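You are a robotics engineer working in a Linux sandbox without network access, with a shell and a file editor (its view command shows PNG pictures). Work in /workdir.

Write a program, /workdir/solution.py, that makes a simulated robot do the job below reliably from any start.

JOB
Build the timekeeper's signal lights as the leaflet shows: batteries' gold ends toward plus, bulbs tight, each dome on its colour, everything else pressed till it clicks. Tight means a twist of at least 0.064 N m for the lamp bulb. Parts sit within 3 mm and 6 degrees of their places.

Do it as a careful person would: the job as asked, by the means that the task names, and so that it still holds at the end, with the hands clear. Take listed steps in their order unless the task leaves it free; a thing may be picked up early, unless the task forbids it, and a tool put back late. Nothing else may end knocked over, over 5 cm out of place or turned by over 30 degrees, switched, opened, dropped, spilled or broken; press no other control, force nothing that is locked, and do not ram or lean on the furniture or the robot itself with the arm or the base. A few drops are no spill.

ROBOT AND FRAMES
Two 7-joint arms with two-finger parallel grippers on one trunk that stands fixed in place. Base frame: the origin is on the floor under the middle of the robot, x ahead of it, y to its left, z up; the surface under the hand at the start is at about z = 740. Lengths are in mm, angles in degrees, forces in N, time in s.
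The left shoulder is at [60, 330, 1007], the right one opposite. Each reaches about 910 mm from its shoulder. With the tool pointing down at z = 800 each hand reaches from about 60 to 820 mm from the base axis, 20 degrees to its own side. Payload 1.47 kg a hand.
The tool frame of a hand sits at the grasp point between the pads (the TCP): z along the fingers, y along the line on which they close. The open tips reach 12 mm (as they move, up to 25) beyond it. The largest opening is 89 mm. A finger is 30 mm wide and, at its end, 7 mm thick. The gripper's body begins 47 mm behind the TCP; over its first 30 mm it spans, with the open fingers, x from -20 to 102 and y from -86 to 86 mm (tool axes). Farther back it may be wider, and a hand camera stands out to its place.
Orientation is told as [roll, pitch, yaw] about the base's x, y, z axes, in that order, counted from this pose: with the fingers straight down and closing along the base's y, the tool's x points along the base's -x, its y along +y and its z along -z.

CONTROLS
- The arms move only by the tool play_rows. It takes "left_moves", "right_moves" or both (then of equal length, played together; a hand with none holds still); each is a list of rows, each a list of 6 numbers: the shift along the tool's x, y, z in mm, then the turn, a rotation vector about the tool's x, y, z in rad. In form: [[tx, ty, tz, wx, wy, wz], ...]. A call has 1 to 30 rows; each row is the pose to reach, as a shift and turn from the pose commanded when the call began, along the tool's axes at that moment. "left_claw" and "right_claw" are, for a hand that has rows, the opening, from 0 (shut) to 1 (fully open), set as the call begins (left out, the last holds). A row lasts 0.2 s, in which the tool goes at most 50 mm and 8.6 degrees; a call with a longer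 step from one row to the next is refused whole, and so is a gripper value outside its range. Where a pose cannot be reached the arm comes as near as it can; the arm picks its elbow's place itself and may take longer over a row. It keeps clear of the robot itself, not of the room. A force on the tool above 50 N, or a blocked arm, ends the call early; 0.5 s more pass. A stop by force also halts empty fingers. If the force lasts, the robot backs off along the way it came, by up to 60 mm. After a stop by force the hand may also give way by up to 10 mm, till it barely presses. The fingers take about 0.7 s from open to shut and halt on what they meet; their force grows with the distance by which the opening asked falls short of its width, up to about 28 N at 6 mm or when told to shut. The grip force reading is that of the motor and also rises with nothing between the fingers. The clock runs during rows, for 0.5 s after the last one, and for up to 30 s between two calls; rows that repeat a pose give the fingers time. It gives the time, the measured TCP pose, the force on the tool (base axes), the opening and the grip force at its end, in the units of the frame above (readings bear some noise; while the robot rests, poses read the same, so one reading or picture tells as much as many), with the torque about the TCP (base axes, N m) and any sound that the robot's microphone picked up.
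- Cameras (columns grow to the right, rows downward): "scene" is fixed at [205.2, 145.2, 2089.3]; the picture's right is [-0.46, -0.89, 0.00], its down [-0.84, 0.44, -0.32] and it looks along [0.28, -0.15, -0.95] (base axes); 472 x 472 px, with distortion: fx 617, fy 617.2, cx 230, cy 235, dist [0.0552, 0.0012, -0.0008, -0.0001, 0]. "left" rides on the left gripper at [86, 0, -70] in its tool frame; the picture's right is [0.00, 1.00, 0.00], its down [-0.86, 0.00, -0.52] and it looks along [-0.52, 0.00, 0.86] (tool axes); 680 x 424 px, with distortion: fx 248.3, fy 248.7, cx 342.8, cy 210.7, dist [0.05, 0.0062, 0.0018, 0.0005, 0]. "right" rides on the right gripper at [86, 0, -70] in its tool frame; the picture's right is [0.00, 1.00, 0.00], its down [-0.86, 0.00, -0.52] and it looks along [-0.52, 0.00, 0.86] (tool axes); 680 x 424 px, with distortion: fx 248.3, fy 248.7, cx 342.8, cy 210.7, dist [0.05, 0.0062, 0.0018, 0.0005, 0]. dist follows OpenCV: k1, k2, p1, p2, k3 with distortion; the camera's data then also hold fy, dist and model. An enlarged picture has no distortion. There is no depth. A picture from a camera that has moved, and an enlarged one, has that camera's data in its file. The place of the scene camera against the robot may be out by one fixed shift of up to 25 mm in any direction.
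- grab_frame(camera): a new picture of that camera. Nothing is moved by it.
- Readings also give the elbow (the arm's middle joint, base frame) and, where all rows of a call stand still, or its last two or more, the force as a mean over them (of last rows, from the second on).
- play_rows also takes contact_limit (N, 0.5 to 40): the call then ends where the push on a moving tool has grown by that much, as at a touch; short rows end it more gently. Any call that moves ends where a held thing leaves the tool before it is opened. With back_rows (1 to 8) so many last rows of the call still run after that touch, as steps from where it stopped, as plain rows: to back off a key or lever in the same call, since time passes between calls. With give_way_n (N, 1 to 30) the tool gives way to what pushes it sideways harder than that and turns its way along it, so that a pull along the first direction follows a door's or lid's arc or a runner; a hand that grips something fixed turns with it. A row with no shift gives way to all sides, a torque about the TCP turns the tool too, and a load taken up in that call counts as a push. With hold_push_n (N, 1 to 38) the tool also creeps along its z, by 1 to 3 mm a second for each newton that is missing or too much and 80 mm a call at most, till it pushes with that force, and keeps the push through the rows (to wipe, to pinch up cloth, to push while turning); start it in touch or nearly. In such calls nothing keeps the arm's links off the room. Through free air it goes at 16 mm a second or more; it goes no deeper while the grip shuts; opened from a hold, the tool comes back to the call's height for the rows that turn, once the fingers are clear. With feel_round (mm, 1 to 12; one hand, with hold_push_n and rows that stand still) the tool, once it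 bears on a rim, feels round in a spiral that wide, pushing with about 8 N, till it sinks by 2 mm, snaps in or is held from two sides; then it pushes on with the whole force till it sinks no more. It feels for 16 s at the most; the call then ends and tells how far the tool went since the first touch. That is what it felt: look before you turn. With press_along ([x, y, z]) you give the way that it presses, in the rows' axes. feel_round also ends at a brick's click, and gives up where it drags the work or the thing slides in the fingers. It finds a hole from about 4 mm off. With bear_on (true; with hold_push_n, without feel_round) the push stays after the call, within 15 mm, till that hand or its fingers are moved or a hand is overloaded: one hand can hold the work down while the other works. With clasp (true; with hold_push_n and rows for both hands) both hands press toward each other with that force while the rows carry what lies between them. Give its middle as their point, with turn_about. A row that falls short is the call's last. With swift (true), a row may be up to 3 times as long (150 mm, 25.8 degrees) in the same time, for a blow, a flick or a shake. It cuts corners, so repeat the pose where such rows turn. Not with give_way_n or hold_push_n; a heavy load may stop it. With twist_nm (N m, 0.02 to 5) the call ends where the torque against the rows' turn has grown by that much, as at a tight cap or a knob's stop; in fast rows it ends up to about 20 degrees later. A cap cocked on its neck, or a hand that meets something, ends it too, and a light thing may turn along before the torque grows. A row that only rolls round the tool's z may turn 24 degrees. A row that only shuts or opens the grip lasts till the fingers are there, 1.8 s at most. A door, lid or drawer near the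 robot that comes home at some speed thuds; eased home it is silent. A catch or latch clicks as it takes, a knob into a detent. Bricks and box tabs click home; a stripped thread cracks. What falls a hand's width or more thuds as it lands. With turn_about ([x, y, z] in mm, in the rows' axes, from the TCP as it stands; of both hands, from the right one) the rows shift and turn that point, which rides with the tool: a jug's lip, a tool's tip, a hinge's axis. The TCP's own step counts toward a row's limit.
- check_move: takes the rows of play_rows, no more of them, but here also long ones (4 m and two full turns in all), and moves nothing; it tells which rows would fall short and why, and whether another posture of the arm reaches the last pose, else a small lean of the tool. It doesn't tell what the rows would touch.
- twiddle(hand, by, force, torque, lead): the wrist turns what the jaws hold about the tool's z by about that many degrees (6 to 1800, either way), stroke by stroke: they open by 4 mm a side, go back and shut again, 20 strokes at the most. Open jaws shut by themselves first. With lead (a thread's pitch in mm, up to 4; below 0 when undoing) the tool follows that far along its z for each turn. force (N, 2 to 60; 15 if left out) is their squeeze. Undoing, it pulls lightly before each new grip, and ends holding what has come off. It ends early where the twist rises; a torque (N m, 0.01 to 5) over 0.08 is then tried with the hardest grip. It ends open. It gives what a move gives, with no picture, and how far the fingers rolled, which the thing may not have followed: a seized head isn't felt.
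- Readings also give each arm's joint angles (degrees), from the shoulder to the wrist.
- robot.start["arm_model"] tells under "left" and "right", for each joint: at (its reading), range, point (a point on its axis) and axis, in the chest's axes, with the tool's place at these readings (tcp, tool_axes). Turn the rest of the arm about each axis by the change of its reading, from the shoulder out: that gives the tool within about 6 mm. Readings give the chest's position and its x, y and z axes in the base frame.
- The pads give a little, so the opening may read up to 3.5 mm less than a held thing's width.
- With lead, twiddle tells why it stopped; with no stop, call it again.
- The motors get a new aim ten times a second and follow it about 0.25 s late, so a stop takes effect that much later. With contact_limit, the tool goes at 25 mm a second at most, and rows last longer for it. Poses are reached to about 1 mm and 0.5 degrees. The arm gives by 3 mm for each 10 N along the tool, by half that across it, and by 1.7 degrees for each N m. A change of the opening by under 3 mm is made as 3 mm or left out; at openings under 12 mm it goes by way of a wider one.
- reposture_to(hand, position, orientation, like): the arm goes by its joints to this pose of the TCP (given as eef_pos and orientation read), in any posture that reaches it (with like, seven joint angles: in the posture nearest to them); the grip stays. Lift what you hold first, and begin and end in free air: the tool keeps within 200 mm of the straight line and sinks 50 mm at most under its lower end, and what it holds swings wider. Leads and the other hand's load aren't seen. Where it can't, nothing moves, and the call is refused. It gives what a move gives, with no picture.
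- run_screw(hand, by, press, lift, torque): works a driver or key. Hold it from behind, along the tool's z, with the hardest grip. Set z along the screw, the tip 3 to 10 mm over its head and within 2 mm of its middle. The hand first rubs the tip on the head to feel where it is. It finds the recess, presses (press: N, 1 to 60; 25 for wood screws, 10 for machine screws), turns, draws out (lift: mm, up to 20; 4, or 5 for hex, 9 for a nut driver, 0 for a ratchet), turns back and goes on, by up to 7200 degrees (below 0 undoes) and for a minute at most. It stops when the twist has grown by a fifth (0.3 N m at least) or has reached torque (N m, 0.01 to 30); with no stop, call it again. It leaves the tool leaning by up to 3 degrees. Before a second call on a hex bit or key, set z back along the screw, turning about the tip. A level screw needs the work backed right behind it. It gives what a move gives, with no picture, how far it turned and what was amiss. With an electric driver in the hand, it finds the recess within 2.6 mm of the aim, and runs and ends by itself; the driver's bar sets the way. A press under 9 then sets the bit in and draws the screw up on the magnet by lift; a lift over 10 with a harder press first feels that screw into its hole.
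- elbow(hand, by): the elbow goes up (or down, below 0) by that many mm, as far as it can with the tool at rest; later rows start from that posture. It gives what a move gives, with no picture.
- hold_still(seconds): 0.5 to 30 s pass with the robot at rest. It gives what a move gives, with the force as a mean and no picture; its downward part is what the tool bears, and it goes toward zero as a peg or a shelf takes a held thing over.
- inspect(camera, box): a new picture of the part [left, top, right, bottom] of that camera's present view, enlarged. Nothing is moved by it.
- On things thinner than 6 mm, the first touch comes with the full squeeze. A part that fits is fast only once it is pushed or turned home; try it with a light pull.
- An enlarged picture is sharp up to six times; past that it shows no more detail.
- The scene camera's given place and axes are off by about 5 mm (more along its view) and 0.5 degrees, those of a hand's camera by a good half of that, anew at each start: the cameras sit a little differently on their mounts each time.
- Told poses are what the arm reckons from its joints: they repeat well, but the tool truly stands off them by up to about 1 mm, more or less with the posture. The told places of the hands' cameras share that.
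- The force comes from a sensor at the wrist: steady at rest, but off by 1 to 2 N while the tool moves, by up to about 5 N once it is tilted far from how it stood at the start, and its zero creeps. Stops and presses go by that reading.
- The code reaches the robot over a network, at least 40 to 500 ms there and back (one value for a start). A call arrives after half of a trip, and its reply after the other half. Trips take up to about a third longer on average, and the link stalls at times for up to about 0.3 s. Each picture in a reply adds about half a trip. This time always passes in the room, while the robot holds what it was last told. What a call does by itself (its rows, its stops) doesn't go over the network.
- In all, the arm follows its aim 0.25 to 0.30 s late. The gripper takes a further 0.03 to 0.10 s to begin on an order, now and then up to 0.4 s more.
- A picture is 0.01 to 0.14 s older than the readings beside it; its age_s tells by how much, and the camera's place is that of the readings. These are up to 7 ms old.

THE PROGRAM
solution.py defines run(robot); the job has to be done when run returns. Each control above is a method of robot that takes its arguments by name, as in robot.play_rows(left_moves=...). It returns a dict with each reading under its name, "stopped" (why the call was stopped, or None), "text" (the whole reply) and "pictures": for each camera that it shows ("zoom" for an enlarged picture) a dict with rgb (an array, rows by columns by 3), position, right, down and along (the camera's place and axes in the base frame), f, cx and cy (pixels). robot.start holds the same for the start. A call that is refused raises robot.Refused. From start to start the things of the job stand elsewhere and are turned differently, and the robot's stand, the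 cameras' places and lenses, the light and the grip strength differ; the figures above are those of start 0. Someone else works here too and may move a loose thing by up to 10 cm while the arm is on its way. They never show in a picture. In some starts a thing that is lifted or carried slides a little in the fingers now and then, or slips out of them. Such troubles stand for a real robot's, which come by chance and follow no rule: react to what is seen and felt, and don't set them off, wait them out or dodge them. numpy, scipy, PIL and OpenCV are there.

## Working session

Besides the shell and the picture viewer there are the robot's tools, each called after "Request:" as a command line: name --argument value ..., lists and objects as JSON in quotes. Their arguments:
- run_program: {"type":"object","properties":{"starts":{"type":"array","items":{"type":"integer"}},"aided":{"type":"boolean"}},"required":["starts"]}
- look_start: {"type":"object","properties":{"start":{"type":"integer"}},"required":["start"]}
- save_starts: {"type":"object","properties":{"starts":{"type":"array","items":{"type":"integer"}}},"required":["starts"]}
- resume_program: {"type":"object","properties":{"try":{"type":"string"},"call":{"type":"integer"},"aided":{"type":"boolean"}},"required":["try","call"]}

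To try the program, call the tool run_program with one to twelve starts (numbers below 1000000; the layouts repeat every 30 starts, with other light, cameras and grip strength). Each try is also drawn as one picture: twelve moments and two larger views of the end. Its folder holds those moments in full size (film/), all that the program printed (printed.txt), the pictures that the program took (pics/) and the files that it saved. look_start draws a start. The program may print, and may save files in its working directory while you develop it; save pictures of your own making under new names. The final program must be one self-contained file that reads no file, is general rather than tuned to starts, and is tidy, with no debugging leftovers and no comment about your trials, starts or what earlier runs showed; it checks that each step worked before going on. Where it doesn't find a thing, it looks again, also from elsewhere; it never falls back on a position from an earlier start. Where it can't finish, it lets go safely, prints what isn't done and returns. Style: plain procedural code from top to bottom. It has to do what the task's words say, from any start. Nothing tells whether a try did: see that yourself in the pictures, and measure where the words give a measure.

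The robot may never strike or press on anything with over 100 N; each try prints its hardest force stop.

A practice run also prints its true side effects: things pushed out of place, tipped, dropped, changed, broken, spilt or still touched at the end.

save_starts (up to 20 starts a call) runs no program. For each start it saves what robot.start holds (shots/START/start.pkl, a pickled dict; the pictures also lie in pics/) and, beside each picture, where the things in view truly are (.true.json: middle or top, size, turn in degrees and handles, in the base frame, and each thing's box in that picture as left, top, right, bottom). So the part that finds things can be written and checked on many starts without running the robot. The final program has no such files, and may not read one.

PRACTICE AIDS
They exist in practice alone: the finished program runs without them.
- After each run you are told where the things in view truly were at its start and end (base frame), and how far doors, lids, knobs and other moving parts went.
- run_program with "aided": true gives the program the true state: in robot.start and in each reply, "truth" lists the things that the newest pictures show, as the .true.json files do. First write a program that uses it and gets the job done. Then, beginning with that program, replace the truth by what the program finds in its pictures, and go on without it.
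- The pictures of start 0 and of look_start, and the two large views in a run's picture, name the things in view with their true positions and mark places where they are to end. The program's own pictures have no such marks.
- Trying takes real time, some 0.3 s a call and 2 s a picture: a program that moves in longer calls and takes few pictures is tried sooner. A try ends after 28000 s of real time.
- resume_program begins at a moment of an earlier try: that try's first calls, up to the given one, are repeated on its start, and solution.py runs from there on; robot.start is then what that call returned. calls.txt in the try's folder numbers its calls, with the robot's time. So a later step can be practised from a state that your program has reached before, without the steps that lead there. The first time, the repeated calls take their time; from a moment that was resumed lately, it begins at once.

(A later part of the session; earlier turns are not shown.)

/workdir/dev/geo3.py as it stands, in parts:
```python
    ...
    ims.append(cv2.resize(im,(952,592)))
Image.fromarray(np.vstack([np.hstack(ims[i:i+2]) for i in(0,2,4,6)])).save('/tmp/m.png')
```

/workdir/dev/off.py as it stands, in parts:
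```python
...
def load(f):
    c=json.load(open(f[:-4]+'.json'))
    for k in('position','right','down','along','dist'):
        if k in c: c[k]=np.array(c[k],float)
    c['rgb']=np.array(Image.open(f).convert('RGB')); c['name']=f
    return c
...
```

Request:
resume_program --try "runs/008_start0" --call 140 --aided true

```text
start 0: the program ran to its end; ended at 354 s after 57 calls; force stops 0; side effects: none; picture: runs/013_start0/film.png
truly, at the start (base frame, mm): signal case middle [583.0, -53.0, 769.0], turned -91.0 degrees; lamp reflector middle [682.0, -356.0, 748.0], turned 145.0 degrees; lamp reflector middle [415.0, -102.0, 748.0], turned 172.0 degrees; lamp reflector middle [744.0, -224.0, 748.0], turned 76.0 degrees; thick battery middle [440.0, -11.0, 753.0], turned 57.0 degrees; thick battery middle [358.0, 111.0, 753.0], turned -111.0 degrees; battery cover middle [731.0, 246.0, 756.0], turned -51.0 degrees; lamp bulb middle [418.0, -362.0, 752.0], turned -90.0 degrees; lamp bulb middle [539.0, -407.0, 752.0], turned 72.0 degrees; lamp bulb middle [590.0, -332.0, 752.0], turned -179.0 degrees; green dome middle [730.0, -93.0, 767.0], turned -145.0 degrees; amber dome middle [327.0, -171.0, 767.0], turned -44.0 degrees; red dome middle [585.0, 344.0, 767.0], turned 18.0 degrees; button cap middle [461.0, 251.0, 750.0], turned 151.0 degrees; battery rest middle [548.0, 128.0, 745.0], turned -90.0 degrees; bulb holder middle [583.0, -257.0, 750.0], turned -90.0 degrees
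truly, at the end (base frame, mm): signal case middle [583.0, -53.0, 769.0], turned -91.0 degrees; lamp reflector middle [637.0, -397.0, 748.0], turned 143.0 degrees; lamp reflector middle [618.0, 29.0, 786.0], turned 134.0 degrees; lamp reflector middle [617.0, -54.0, 786.0], turned 76.0 degrees; battery cover middle [539.0, -3.0, 795.0], turned -91.0 degrees; lamp bulb middle [418.0, -362.0, 752.0], turned -90.0 degrees; lamp bulb middle [539.0, -407.0, 752.0], turned 72.0 degrees; lamp bulb middle [590.0, -332.0, 752.0], turned -179.0 degrees; green dome middle [730.0, -93.0, 767.0], turned -145.0 degrees; amber dome middle [327.0, -171.0, 767.0], turned -44.0 degrees; red dome middle [585.0, 344.0, 767.0], turned 18.0 degrees; button cap middle [538.0, -128.0, 792.0], turned 60.0 degrees; battery rest middle [548.0, 128.0, 745.0], turned -90.0 degrees; leaflet middle [892.0, -88.0, 873.0], turned -90.0 degrees; bulb holder middle [583.0, -257.0, 750.0], turned -90.0 degrees; blue club t-shirt middle [438.0, 634.0, 781.0], its own corners (two of the hem, then the upper outer ends) [[302.0, 678.0, 742.0], [438.0, 652.0, 741.0], [352.0, 557.0, 743.0], [368.0, 713.0, 741.0]], the middle of its top edge [578.0, 625.0, 749.0], 13% lying open
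, 769.0] -91.0
go [ 613.3 -135.5  813.4] right -> [613.5, -135.6, 813.4] [-0.2, 0.1, 179.8] F [0.0, 0.0, -0.1] [-0.01, 0.0, 0.0] op 52.7 0.1 [] t 314.7 1.7
go [ 613.3 -135.5  848.4] right -> [613.7, -135.7, 848.5] [-0.3, 0.1, 179.8] F [-0.1, 0.0, -0.3] [0.0, -0.01, 0.0] op 52.7 0.0 [] t 315.8 1.0
go [ 616.1 -135.8  838.5] right -> [615.7, -136.0, 838.3] [0.2, -0.2, -179.7] F [-0.1, 0.2, -0.3] [-0.04, -0.01, -0.01] op 32.6 0.1 [] t 317.2 1.4
go [ 616.1 -135.8  820.5] right -> [616.3, -135.7, 820.2] [0.2, -0.1, -179.7] F [-0.2, -0.3, -0.4] [0.03, -0.02, -0.01] op 32.6 0.1 [] t 318.2 1.0
push 12 right -> [617.6, -135.2, 818.0] [0.0, 0.4, -179.7] F [-1.0, -0.1, 10.7] [0.0, 0.06, -0.01] op 33.7 1.3 [] t 320.1 4.6
push 38 right -> [618.3, -133.5, 817.8] [0.2, 0.0, -179.6] F [-1.3, 0.3, 35.0] [-0.02, 0.13, -0.02] op 31.6 6.0 [] t 322.4 8.2
go [ 618.3 -133.5  877.8] right -> [610.2, -137.3, 849.2] [0.6, -1.4, 179.9] F [-0.3, 0.0, -0.3] [-0.01, -0.03, 0.0] op 33.3 0.1 ['stopped in row 3 (right hand): the held thing left the tool; the commanded pose is now the'] t 323.6 2.5
go [ 616.1 -135.8  850.7] right -> [616.3, -135.9, 850.6] [0.2, -0.1, 179.9] F [-0.1, -0.2, -0.6] [0.02, 0.0, 0.0] op 55.1 0.0 [] t 324.9 1.2
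go [ 616.1 -135.8  810.7] right -> [615.4, -135.9, 810.2] [0.2, -0.2, 179.9] F [-0.2, -0.4, -0.1] [0.05, -0.02, -0.01] op 55.1 0.0 [] t 325.9 1.0
go [ 616.1 -135.8  810.7] right -> [615.6, -135.6, 810.7] [0.2, -0.1, 179.9] F [-0.1, -0.2, -0.2] [0.02, 0.0, 0.0] op 39.4 28.1 [] t 327.5 3.3
go [ 616.1 -135.8  850.7] right -> [616.1, -135.9, 851.7] [0.2, -0.1, 179.9] F [-0.2, -0.2, -0.5] [0.02, -0.02, -0.01] op 39.4 28.1 [] t 330.2 5.4
go [618.1  28.2 850.7] right -> [617.7, 28.3, 850.7] [-0.2, 0.0, 179.9] F [-0.1, -0.2, -0.3] [0.01, -0.01, -0.01] op 39.4 28.6 [] t 331.8 3.1
go [618.1  28.2 832.7] right -> [617.6, 27.8, 832.5] [-0.1, 0.0, 179.9] F [-0.1, -0.2, -0.4] [0.02, 0.0, 0.0] op 39.4 27.5 [] t 332.8 1.7
push 16 right -> [617.9, 29.5, 808.8] [0.0, -0.1, 179.1] F [-0.7, -0.8, 1.0] [0.02, 0.01, 0.0] op 39.4 27.7 ['the right tool went since the first touch: [-0.4, 0.7, -2.0]', 'stopped in row 2 (right hand): it sank and bears again, or is held from two sides; the com'] t 351.2 56.6
go [617.9  29.5 813.8] right -> [618.2, 29.6, 813.7] [0.0, -0.1, -179.9] F [-0.1, -0.2, -0.2] [0.01, -0.01, -0.01] op 52.7 0.0 [] t 352.6 2.0
go [617.9  29.5 868.8] right -> [618.2, 29.5, 868.7] [0.0, -0.1, -179.9] F [0.0, -0.1, -0.2] [0.01, 0.0, -0.01] op 52.7 0.1 [] t 353.9 1.1
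```

```bash
cd /workdir; cut -c1-330 runs/013_start0/printed.txt | head -70
```

```text
go [615.2 -55.2 942.7] right -> [614.9, -56.0, 942.4] [0.0, 0.1, -179.9] F [0.1, -0.3, -0.6] [0.03, 0.02, 0.0] op 52.7 0.0 [] t 229.3 1.1
go [614.9 -56.  942.4] right -> [614.9, -55.7, 942.5] [0.1, 0.1, -179.9] F [0.0, -0.3, -0.4] [0.04, 0.01, 0.0] op 52.7 0.0 [] t 230.1 0.9
ik [25. 32.  2. 80. -1. 69. 27.] 0.0
repo [617.1 -53.8 930. ] right -> [616.7, -53.7, 930.2] [0.1, 0.1, -179.9] F [0.3, -0.3, -0.3] [0.04, 0.04, 0.0] op 52.7 0.0 [] t 231.0 0.6
go [617.1 -53.8 850.7] right -> [617.1, -53.8, 850.3] [0.1, 0.1, -179.9] F [-0.1, -0.3, -0.3] [0.03, -0.01, 0.01] op 52.7 0.0 [] t 232.2 1.0
go [617.1 -53.8 850.7] right -> [617.1, -53.7, 850.3] [0.1, 0.1, -179.9] F [0.1, -0.4, -0.4] [0.04, 0.02, 0.0] op 56.1 0.1 [] t 233.4 1.3
go [617.1 -53.8 810.7] right -> [617.0, -54.0, 810.1] [0.1, 0.0, -179.9] F [0.4, -0.2, -0.2] [0.02, 0.06, 0.0] op 56.1 0.0 [] t 234.5 1.0
go [617.1 -53.8 810.7] right -> [617.2, -53.7, 810.6] [0.0, 0.0, -179.9] F [0.1, -0.1, -0.5] [0.02, 0.04, 0.0] op 39.4 27.6 [] t 236.3 3.8
go [617.1 -53.8 850.7] right -> [617.4, -53.7, 851.1] [0.0, 0.0, -179.8] F [0.1, -0.4, -0.5] [0.04, 0.01, 0.0] op 39.4 27.6 [] t 238.9 4.8
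go [ 616.1 -135.8  850.7] right -> [616.0, -136.4, 851.3] [0.0, 0.0, -179.9] F [0.2, -0.6, -0.4] [0.07, 0.04, 0.0] op 39.4 27.8 [] t 240.2 2.1
go [ 616.1 -135.8  832.7] right -> [615.8, -136.0, 832.0] [0.1, 0.0, -179.8] F [-0.1, -0.5, -0.4] [0.06, 0.0, 0.0] op 39.4 27.4 [] t 241.2 2.0
push 16 right -> [615.4, -134.5, 809.0] [0.1, 1.5, -179.6] F [-0.3, -0.6, 0.5] [0.06, -0.01, 0.01] op 39.4 28.2 ['the right tool went since the first touch: [-1.1, 0.8, -1.5]', 'stopped in row 2 (right hand): it sank and bears again, or is held from two sides; the com'] t 252.4 33.0
   TRUTH lamp reflector [616.0, -135.0, 786.0] 76.0 0 case [583.0, -53.0, 769.0] -91.0
go [ 615.6 -134.4  814. ] right -> [615.9, -134.5, 814.0] [-0.1, 0.1, 179.7] F [0.1, -0.4, -0.6] [0.04, 0.02, 0.0] op 52.7 0.0 [] t 255.1 2.0
go [ 615.6 -134.4  849. ] right -> [616.1, -134.5, 849.5] [-0.1, 0.1, 179.6] F [-0.1, -0.4, -0.5] [0.05, -0.01, 0.0] op 52.7 0.1 [] t 256.2 1.1
go [ 616.1 -135.8  838.5] right -> [615.9, -136.1, 838.2] [0.0, -0.1, -179.9] F [-0.1, -0.3, -0.6] [0.03, -0.01, 0.01] op 32.6 0.1 [] t 257.7 1.5
go [ 616.1 -135.8  820.5] right -> [615.5, -136.1, 819.8] [0.0, -0.1, -179.9] F [0.1, -0.6, -0.2] [0.08, 0.01, 0.0] op 32.6 0.0 [] t 258.7 1.0
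push 12 right -> [616.7, -135.6, 817.8] [-0.2, 0.0, -179.8] F [0.0, 0.1, 9.8] [0.08, 0.03, 0.01] op 33.3 0.3 [] t 260.5 5.0
push 38 right -> [617.2, -135.1, 817.4] [-0.1, 0.2, -179.8] F [-2.4, -1.2, 35.5] [-0.07, 0.23, 0.01] op 32.6 6.9 [] t 262.9 7.3
go [ 617.2 -135.1  877.4] right -> [608.3, -137.8, 848.1] [0.8, -1.9, -179.9] F [0.0, -0.7, -0.8] [0.09, 0.02, 0.0] op 33.3 0.0 ['stopped in row 3 (right hand): the held thing left the tool; the commanded pose is now the'] t 263.9 1.8
go [ 616.1 -135.8  850.7] right -> [616.0, -135.9, 850.8] [-0.1, -0.2, -179.9] F [0.0, -0.5, -0.2] [0.06, 0.01, 0.0] op 55.1 0.1 [] t 265.1 1.1
go [ 616.1 -135.8  810.7] right -> [616.0, -135.9, 809.6] [-0.1, -0.3, -179.9] F [0.1, -0.1, -0.5] [-0.01, 0.03, 0.01] op 55.1 0.1 [] t 266.1 1.0
go [ 616.1 -135.8  810.7] right -> [616.3, -135.6, 810.5] [-0.2, -0.2, -179.9] F [-0.1, 0.1, -0.3] [0.0, 0.0, 0.0] op 40.1 28.5 [] t 268.0 4.0
go [ 616.1 -135.8  850.7] right -> [616.2, -136.0, 851.0] [-0.2, -0.2, -179.9] F [0.0, -0.2, -0.4] [0.03, 0.01, 0.0] op 40.1 28.1 [] t 270.6 5.5
go [617.1 -53.8 850.7] right -> [617.4, -53.4, 850.6] [-0.2, -0.2, -179.8] F [-0.4, -0.3, -0.4] [0.03, -0.05, 0.0] op 40.1 27.8 [] t 271.8 2.0
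go [617.1 -53.8 832.7] right -> [617.0, -54.0, 832.7] [-0.2, -0.2, -179.9] F [0.0, -0.4, -0.5] [0.04, 0.0, 0.01] op 40.1 27.7 [] t 272.9 1.6
push 16 right -> [617.2, -53.8, 809.3] [-0.4, 1.3, -179.4] F [0.0, -0.2, 0.0] [0.04, -0.01, 0.0] op 39.4 27.5 ['the right tool went since the first touch: [-0.7, -0.4, -1.1]', 'stopped in row 2 (right hand): it sank and bears again, or is held from two sides; the com'] t 282.0 26.3
go [617.2 -53.8 814.3] right -> [617.1, -53.6, 814.2] [0.0, -0.1, -179.9] F [-0.1, 0.2, -0.4] [-0.04, 0.0, 0.0] op 52.7 0.0 [] t 283.4 1.9
go [617.2 -53.8 869.3] right -> [617.1, -53.9, 869.2] [0.0, 0.0, -179.9] F [-0.1, -0.3, -0.1] [0.02, 0.0, 0.0] op 52.7 0.0 [] t 284.6 1.0
go [617.1 -53.9 930. ] right -> [617.7, -53.8, 929.8] [0.0, -0.1, -179.9] F [0.3, 0.0, -0.5] [-0.02, 0.06, 0.0] op 52.7 0.1 [] t 285.6 1.0
ik [32. 42.  1. 62. -1. 75. 33.] 0.0
repo [618.1  28.2 930. ] right -> [617.9, 27.6, 930.6] [0.0, -0.1, -179.9] F [0.1, -0.3, -0.1] [0.04, 0.03, 0.0] op 52.7 0.1 [] t 287.6 1.7
go [618.1  28.2 850.7] right -> [618.4, 28.2, 851.2] [0.1, -0.1, -179.9] F [0.0, -0.1, -0.2] [0.01, 0.01, 0.01] op 52.7 0.1 [] t 289.7 1.6
go [618.1  28.2 850.7] right -> [618.5, 28.2, 851.2] [0.0, -0.1, -179.9] F [0.0, -0.3, -0.6] [0.03, 0.0, 0.0] op 56.1 0.2 [] t 290.9 1.1
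go [618.1  28.2 810.7] right -> [618.3, 28.4, 809.9] [0.0, -0.1, -179.9] F [0.1, -0.3, -0.3] [0.03, 0.03, 0.0] op 56.1 0.0 [] t 292.7 1.5
go [618.1  28.2 810.7] right -> [617.7, 28.3, 811.0] [0.0, -0.1, -179.9] F [0.4, -0.2, -0.2] [0.02, 0.06, 0.0] op 40.5 27.0 [] t 295.4 4.7
go [618.1  28.2 850.7] right -> [618.1, 28.1, 850.6] [0.0, -0.1, -179.9] F [0.0, -0.3, -0.8] [0.02, 0.0, 0.0] op 40.5 27.3 [] t 298.0 4.4
go [ 616.1 -135.8  850.7] right -> [616.2, -136.3, 851.0] [0.0, -0.1, -179.9] F [-0.1, -0.2, -0.4] [0.02, 0.0, 0.0] op 40.5 27.7 [] t 299.8 2.6
go [ 616.1 -135.8  832.7] right -> [615.8, -136.1, 832.8] [0.0, -0.1, -179.9] F [0.0, -0.1, -0.4] [0.01, 0.02, 0.0] op 40.5 27.8 [] t 300.8 1.5
push 16 right -> [613.3, -135.6, 808.4] [-0.7, 1.4, 178.7] F [0.2, -0.1, 0.0] [0.0, -0.01, 0.0] op 39.4 25.9 ['the right tool went since the first touch: [-3.0, -0.2, -1.2]', 'stopped in row 2 (right hand): it sank and bears again, or is held from two sides; the com'] t 312.1 28.5
   TRUTH lamp reflector [615.0, -136.0, 786.0] 132.0 0 case [583.0, -53.0, 769.0] -91.0
go [ 613.3 -135.5  813.4] right -> [613.5, -135.6, 813.4] [-0.2, 0.1, 179.8] F [0.0, 0.0, -0.1] [-0.01, 0.0, 0.0] op 52.7 0.1 [] t 314.7 1.7
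go [ 613.3 -135.5  848.4] right -> [613.7, -135.7, 848.5] [-0.3, 0.1, 179.8] F [-0.1, 0.0, -0.3] [0.0, -0.01, 0.0] op 52.7 0.0 [] t 315.8 1.0
go [ 616.1 -135.8  838.5] right -> [615.7, -136.0, 838.3] [0.2, -0.2, -179.7] F [-0.1, 0.2, -0.3] [-0.04, -0.01, -0.01] op 32.6 0.1 [] t 317.2 1.4
go [ 616.1 -135.8  820.5] right -> [616.3, -135.7, 820.2] [0.2, -0.1, -179.7] F [-0.2, -0.3, -0.4] [0.03, -0.02, -0.01] op 32.6 0.1 [] t 318.2 1.0
push 12 right -> [617.6, -135.2, 818.0] [0.0, 0.4, -179.7] F [-1.0, -0.1, 10.7] [0.0, 0.06, -0.01] op 33.7 1.3 [] t 320.1 4.6
push 38 right -> [618.3, -133.5, 817.8] [0.2, 0.0, -179.6] F [-1.3, 0.3, 35.0] [-0.02, 0.13, -0.02] op 31.6 6.0 [] t 322.4 8.2
go [ 618.3 -133.5  877.8] right -> [610.2, -137.3, 849.2] [0.6, -1.4, 179.9] F [-0.3, 0.0, -0.3] [-0.01, -0.03, 0.0] op 33.3 0.1 ['stopped in row 3 (right hand): the held thing left the tool; the commanded pose is now the'] t 323.6 2.5
go [ 616.1 -135.8  850.7] right -> [616.3, -135.9, 850.6] [0.2, -0.1, 179.9] F [-0.1, -0.2, -0.6] [0.02, 0.0, 0.0] op 55.1 0.0 [] t 324.9 1.2
go [ 616.1 -135.8  810.7] right -> [615.4, -135.9, 810.2] [0.2, -0.2, 179.9] F [-0.2, -0.4, -0.1] [0.05, -0.02, -0.01] op 55.1 0.0 [] t 325.9 1.0
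go [ 616.1 -135.8  810.7] right -> [615.6, -135.6, 810.7] [0.2, -0.1, 179.9] F [-0.1, -0.2, -0.2] [0.02, 0.0, 0.0] op 39.4 28.1 [] t 327.5 3.3
go [ 616.1 -135.8  850.7] right -> [616.1, -135.9, 851.7] [0.2, -0.1, 179.9] F [-0.2, -0.2, -0.5] [0.02, -0.02, -0.01] op 39.4 28.1 [] t 330.2 5.4
go [618.1  28.2 850.7] right -> [617.7, 28.3, 850.7] [-0.2, 0.0, 179.9] F [-0.1, -0.2, -0.3] [0.01, -0.01, -0.01] op 39.4 28.6 [] t 331.8 3.1
go [618.1  28.2 832.7] right -> [617.6, 27.8, 832.5] [-0.1, 0.0, 179.9] F [-0.1, -0.2, -0.4] [0.02, 0.0, 0.0] op 39.4 27.5 [] t 332.8 1.7
push 16 right -> [617.9, 29.5, 808.8] [0.0, -0.1, 179.1] F [-0.7, -0.8, 1.0] [0.02, 0.01, 0.0] op 39.4 27.7 ['the right tool went since the first touch: [-0.4, 0.7, -2.0]', 'stopped in row 2 (right hand): it sank and bears again, or is held from two sides; the com'] t 351.2 56.6
go [617.9  29.5 813.8] right -> [618.2, 29.6, 813.7] [0.0, -0.1, -179.9] F [-0.1, -0.2, -0.2] [0.01, -0.01, -0.01] op 52.7 0.0 [] t 352.6 2.0
go [617.9  29.5 868.8] right -> [618.2, 29.5, 868.7] [0.0, -0.1, -179.9] F [0.0, -0.1, -0.2] [0.01, 0.0, -0.01] op 52.7 0.1 [] t 353.9 1.1
```

```bash
cd /workdir; cat > dev/lay.py <<'E'
import json,glob,math,numpy as np
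def layout(s):
    L=[]
    for f in glob.glob(f'/workdir/shots/{s}/pics/*.true.json'):
        t=json.load(open(f)); t=t.get('things',t) if isinstance(t,dict) else t
        for x in t:
            if not any(y['name']==x['name'] and y['centre']==x['centre'] for y in L): L.append(x)
    return L
if __name__=='__main__':
    for s in range(30):
        L=layout(s); o=[]
        c=[x for x in L if x['name']=='signal case'][0]
        hol=[x['centre'][:2] for x in L if x['name']=='bulb holder']; lf=[(x['centre'][:2],x['yaw']) for x in L if x['name']=='leaflet']; rs=[(x['centre'][:2],x['yaw']) for x in L if x['name']=='battery rest']
        n=0
        for x in L:
            if x['name'] in('signal case','bulb holder','battery rest','leaflet') or 'shirt' in x['name']: continue
            n+=1
            p=np.array(x['centre'][:2]); best=min(((np.linalg.norm(p-[60,y]),y) for y in(330,-330)))
            az=math.degrees(math.atan2(p[1]-best[1],p[0]-60))
            if best[0]>715 or x['tilt'] not in(0,76,90) or ('dome' in x['name'] and x['tilt']!=90): o.append('%s r%d rel%d t%d'%(x['name'].split()[-1],best[0],(x['yaw']-az+180)%360-180,x['tilt']))
        print(s,'n',n,'case',c['centre'][:2],c['yaw'],'hold',hol,'rest',rs,'leaf',lf,'|',', '.join(o))
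E
python3 dev/lay.py
```

```text
0 n 13 case [583.0, -53.0] -91.0 hold [[583.0, -257.0]] rest [([548.0, 128.0], -90.0)] leaf [] | 
1 n 13 case [593.0, -37.0] 176.0 hold [[633.0, -207.0]] rest [([609.0, 186.0], -101.0)] leaf [] | battery r630 rel-53 t7, cover r733 rel-70 t0, dome r795 rel13 t90, dome r730 rel40 t90
2 n 13 case [573.0, 133.0] -90.0 hold [[583.0, -57.0]] rest [([556.0, 346.0], -93.0)] leaf [] | battery r570 rel-177 t7, dome r703 rel-142 t0
3 n 13 case [607.0, -18.0] -84.0 hold [[633.0, -207.0]] rest [([598.0, 178.0], -90.0)] leaf [] | battery r721 rel26 t0, bulb r791 rel5 t76, dome r766 rel168 t0, dome r729 rel-89 t90
4 n 13 case [572.0, 19.0] -92.0 hold [[583.0, -157.0]] rest [([548.0, 228.0], -90.0)] leaf [] | dome r739 rel140 t90
5 n 13 case [580.0, 44.0] -88.0 hold [[583.0, -157.0]] rest [([548.0, 228.0], -90.0)] leaf [] | dome r737 rel-134 t90
6 n 13 case [596.0, 138.0] -92.0 hold [[583.0, -57.0]] rest [([548.0, 328.0], -90.0)] leaf [] | bulb r741 rel-42 t76
7 n 13 case [598.0, 1.0] -90.0 hold [[633.0, -207.0]] rest [([598.0, 178.0], -90.0)] leaf [] | reflector r720 rel-93 t0, bulb r722 rel-139 t76, dome r716 rel-14 t90, dome r720 rel173 t90
8 n 13 case [562.0, 177.0] -178.0 hold [[633.0, -57.0]] rest [([598.0, 328.0], -90.0)] leaf [] | bulb r726 rel-26 t76, bulb r756 rel109 t76, dome r735 rel-7 t90
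9 n 13 case [673.0, 83.0] -90.0 hold [[683.0, -107.0]] rest [([648.0, 278.0], -90.0)] leaf [] | reflector r812 rel102 t0, bulb r802 rel-86 t76, dome r855 rel-174 t90
10 n 13 case [590.0, 42.0] -91.0 hold [[583.0, -157.0]] rest [([548.0, 228.0], -90.0)] leaf [] | reflector r728 rel91 t0, dome r751 rel38 t90
11 n 13 case [638.0, 43.0] -91.0 hold [[633.0, -157.0]] rest [([609.0, 260.0], -71.0)] leaf [] | reflector r770 rel110 t0, battery r484 rel-178 t157, battery r761 rel-173 t0, dome r737 rel118 t90
12 n 13 case [573.0, -17.0] -90.0 hold [[583.0, -207.0]] rest [([548.0, 178.0], -90.0)] leaf [] | 
13 n 13 case [623.0, -67.0] -90.0 hold [[633.0, -257.0]] rest [([598.0, 128.0], -90.0)] leaf [] | reflector r760 rel171 t0, dome r742 rel28 t90
14 n 13 case [584.0, -25.0] -89.0 hold [[583.0, -207.0]] rest [([548.0, 178.0], -90.0)] leaf [] | dome r726 rel158 t0, dome r688 rel155 t0
15 n 13 case [573.0, -67.0] -90.0 hold [[583.0, -257.0]] rest [([548.0, 128.0], -90.0)] leaf [] | reflector r718 rel-150 t0
16 n 13 case [623.0, -17.0] -90.0 hold [[633.0, -207.0]] rest [([598.0, 178.0], -90.0)] leaf [] | dome r792 rel-143 t0, dome r762 rel-5 t90
17 n 13 case [574.0, -67.0] -89.0 hold [[583.0, -257.0]] rest [([548.0, 128.0], -90.0)] leaf [] | dome r681 rel164 t0
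18 n 13 case [428.0, -68.0] -86.0 hold [[583.0, -257.0]] rest [([548.0, 128.0], -90.0)] leaf [] | dome r722 rel-121 t90, dome r736 rel132 t90
19 n 13 case [573.0, 33.0] -90.0 hold [[583.0, -157.0]] rest [([548.0, 228.0], -90.0)] leaf [] | bulb r716 rel-56 t76, dome r717 rel6 t90
20 n 13 case [580.0, 89.0] -92.0 hold [[583.0, -107.0]] rest [([548.0, 278.0], -90.0)] leaf [] | dome r723 rel160 t90
21 n 13 case [670.0, 121.0] -88.0 hold [[683.0, -57.0]] rest [([648.0, 328.0], -90.0)] leaf [] | reflector r817 rel-49 t0, battery r787 rel-40 t0, cover r730 rel-158 t0
22 n 13 case [573.0, -67.0] -90.0 hold [[583.0, -257.0]] rest [([498.0, 166.0], -88.0)] leaf [] | battery r505 rel-61 t14, dome r722 rel24 t90
23 n 13 case [586.0, 70.0] -87.0 hold [[583.0, -107.0]] rest [([548.0, 278.0], -90.0)] leaf [] | dome r729 rel-54 t90, dome r694 rel-157 t0
24 n 13 case [573.0, -67.0] -90.0 hold [[583.0, -257.0]] rest [([548.0, 128.0], -90.0)] leaf [] | dome r746 rel96 t90
25 n 13 case [576.0, 30.0] -90.0 hold [[583.0, -157.0]] rest [([548.0, 228.0], -90.0)] leaf [] | 
26 n 13 case [573.0, -67.0] -90.0 hold [[583.0, -257.0]] rest [([548.0, 128.0], -90.0)] leaf [] | dome r692 rel153 t0, dome r726 rel58 t90
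27 n 13 case [573.0, 33.0] -90.0 hold [[583.0, -157.0]] rest [([548.0, 228.0], -90.0)] leaf [] | reflector r732 rel51 t0, bulb r733 rel106 t76
28 n 13 case [523.0, 64.0] -8.0 hold [[583.0, -157.0]] rest [([579.0, 216.0], -90.0)] leaf [] | battery r456 rel-156 t7, dome r729 rel-5 t90
29 n 14 case [580.0, 49.0] 1.0 hold [] rest [([598.0, 278.0], -90.0)] leaf [] | reflector r805 rel170 t0, dome r781 rel-176 t90, dome r737 rel-93 t90
```

```bash
cd /workdir; cat > dev/drawlay.py <<'E'
import sys; sys.path.insert(0,'/workdir/dev')
from lay import *
import cv2
tiles=[]
for s in range(30):
    im=np.full((330,470,3),(110,150,120),np.uint8)
    def P(p): return (int((560-p[1])*0.42),int((1000-p[0])*0.42))
    for y in(330,-330): cv2.circle(im,P((60,y)),int(722*.42),(90,120,100),1)
    for x in layout(s):
        n=x['name']
        if 'shirt' in n: continue
        col={'signal case':(60,60,110),'bulb holder':(130,70,30),'battery rest':(190,130,80),'thick battery':(200,30,60),'battery cover':(130,130,140),'button cap':(255,255,200),'lamp bulb':(255,255,255),'lamp reflector':(20,20,20),'green dome':(0,220,60),'amber dome':(255,160,0),'red dome':(255,0,0)}.get(n,(0,0,255))
        sz=x['size']; a=math.radians(x['yaw']); u=np.array([math.cos(a),math.sin(a)]); v=np.array([-u[1],u[0]]); c=np.array(x['centre'][:2])
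        if n in('button cap','lamp reflector') or ('dome' in n and x['tilt']==0): cv2.circle(im,P(c),int(sz[0]/2*.42),col,-1); continue
        l,w=(sz[2],sz[0]) if ('dome' in n or n=='lamp bulb') else sz[:2]
        cv2.fillConvexPoly(im,np.array([P(c+u*l/2*i+v*w/2*j) for i,j in((1,1),(1,-1),(-1,-1),(-1,1))]),col)
        if n not in('battery cover','bulb holder','battery rest'): cv2.line(im,P(c),P(c+u*l/2),(0,0,0),2)
    cv2.putText(im,str(s),(5,25),0,0.8,(255,255,255),2); tiles.append(im)
W=np.vstack([np.hstack(tiles[i:i+5]) for i in range(0,30,5)])
cv2.imwrite('/tmp/m.png',cv2.resize(W[...,::-1],None,fx=.85,fy=.85,interpolation=cv2.INTER_AREA))
E
python3 dev/drawlay.py
```

```text
(no output)
```

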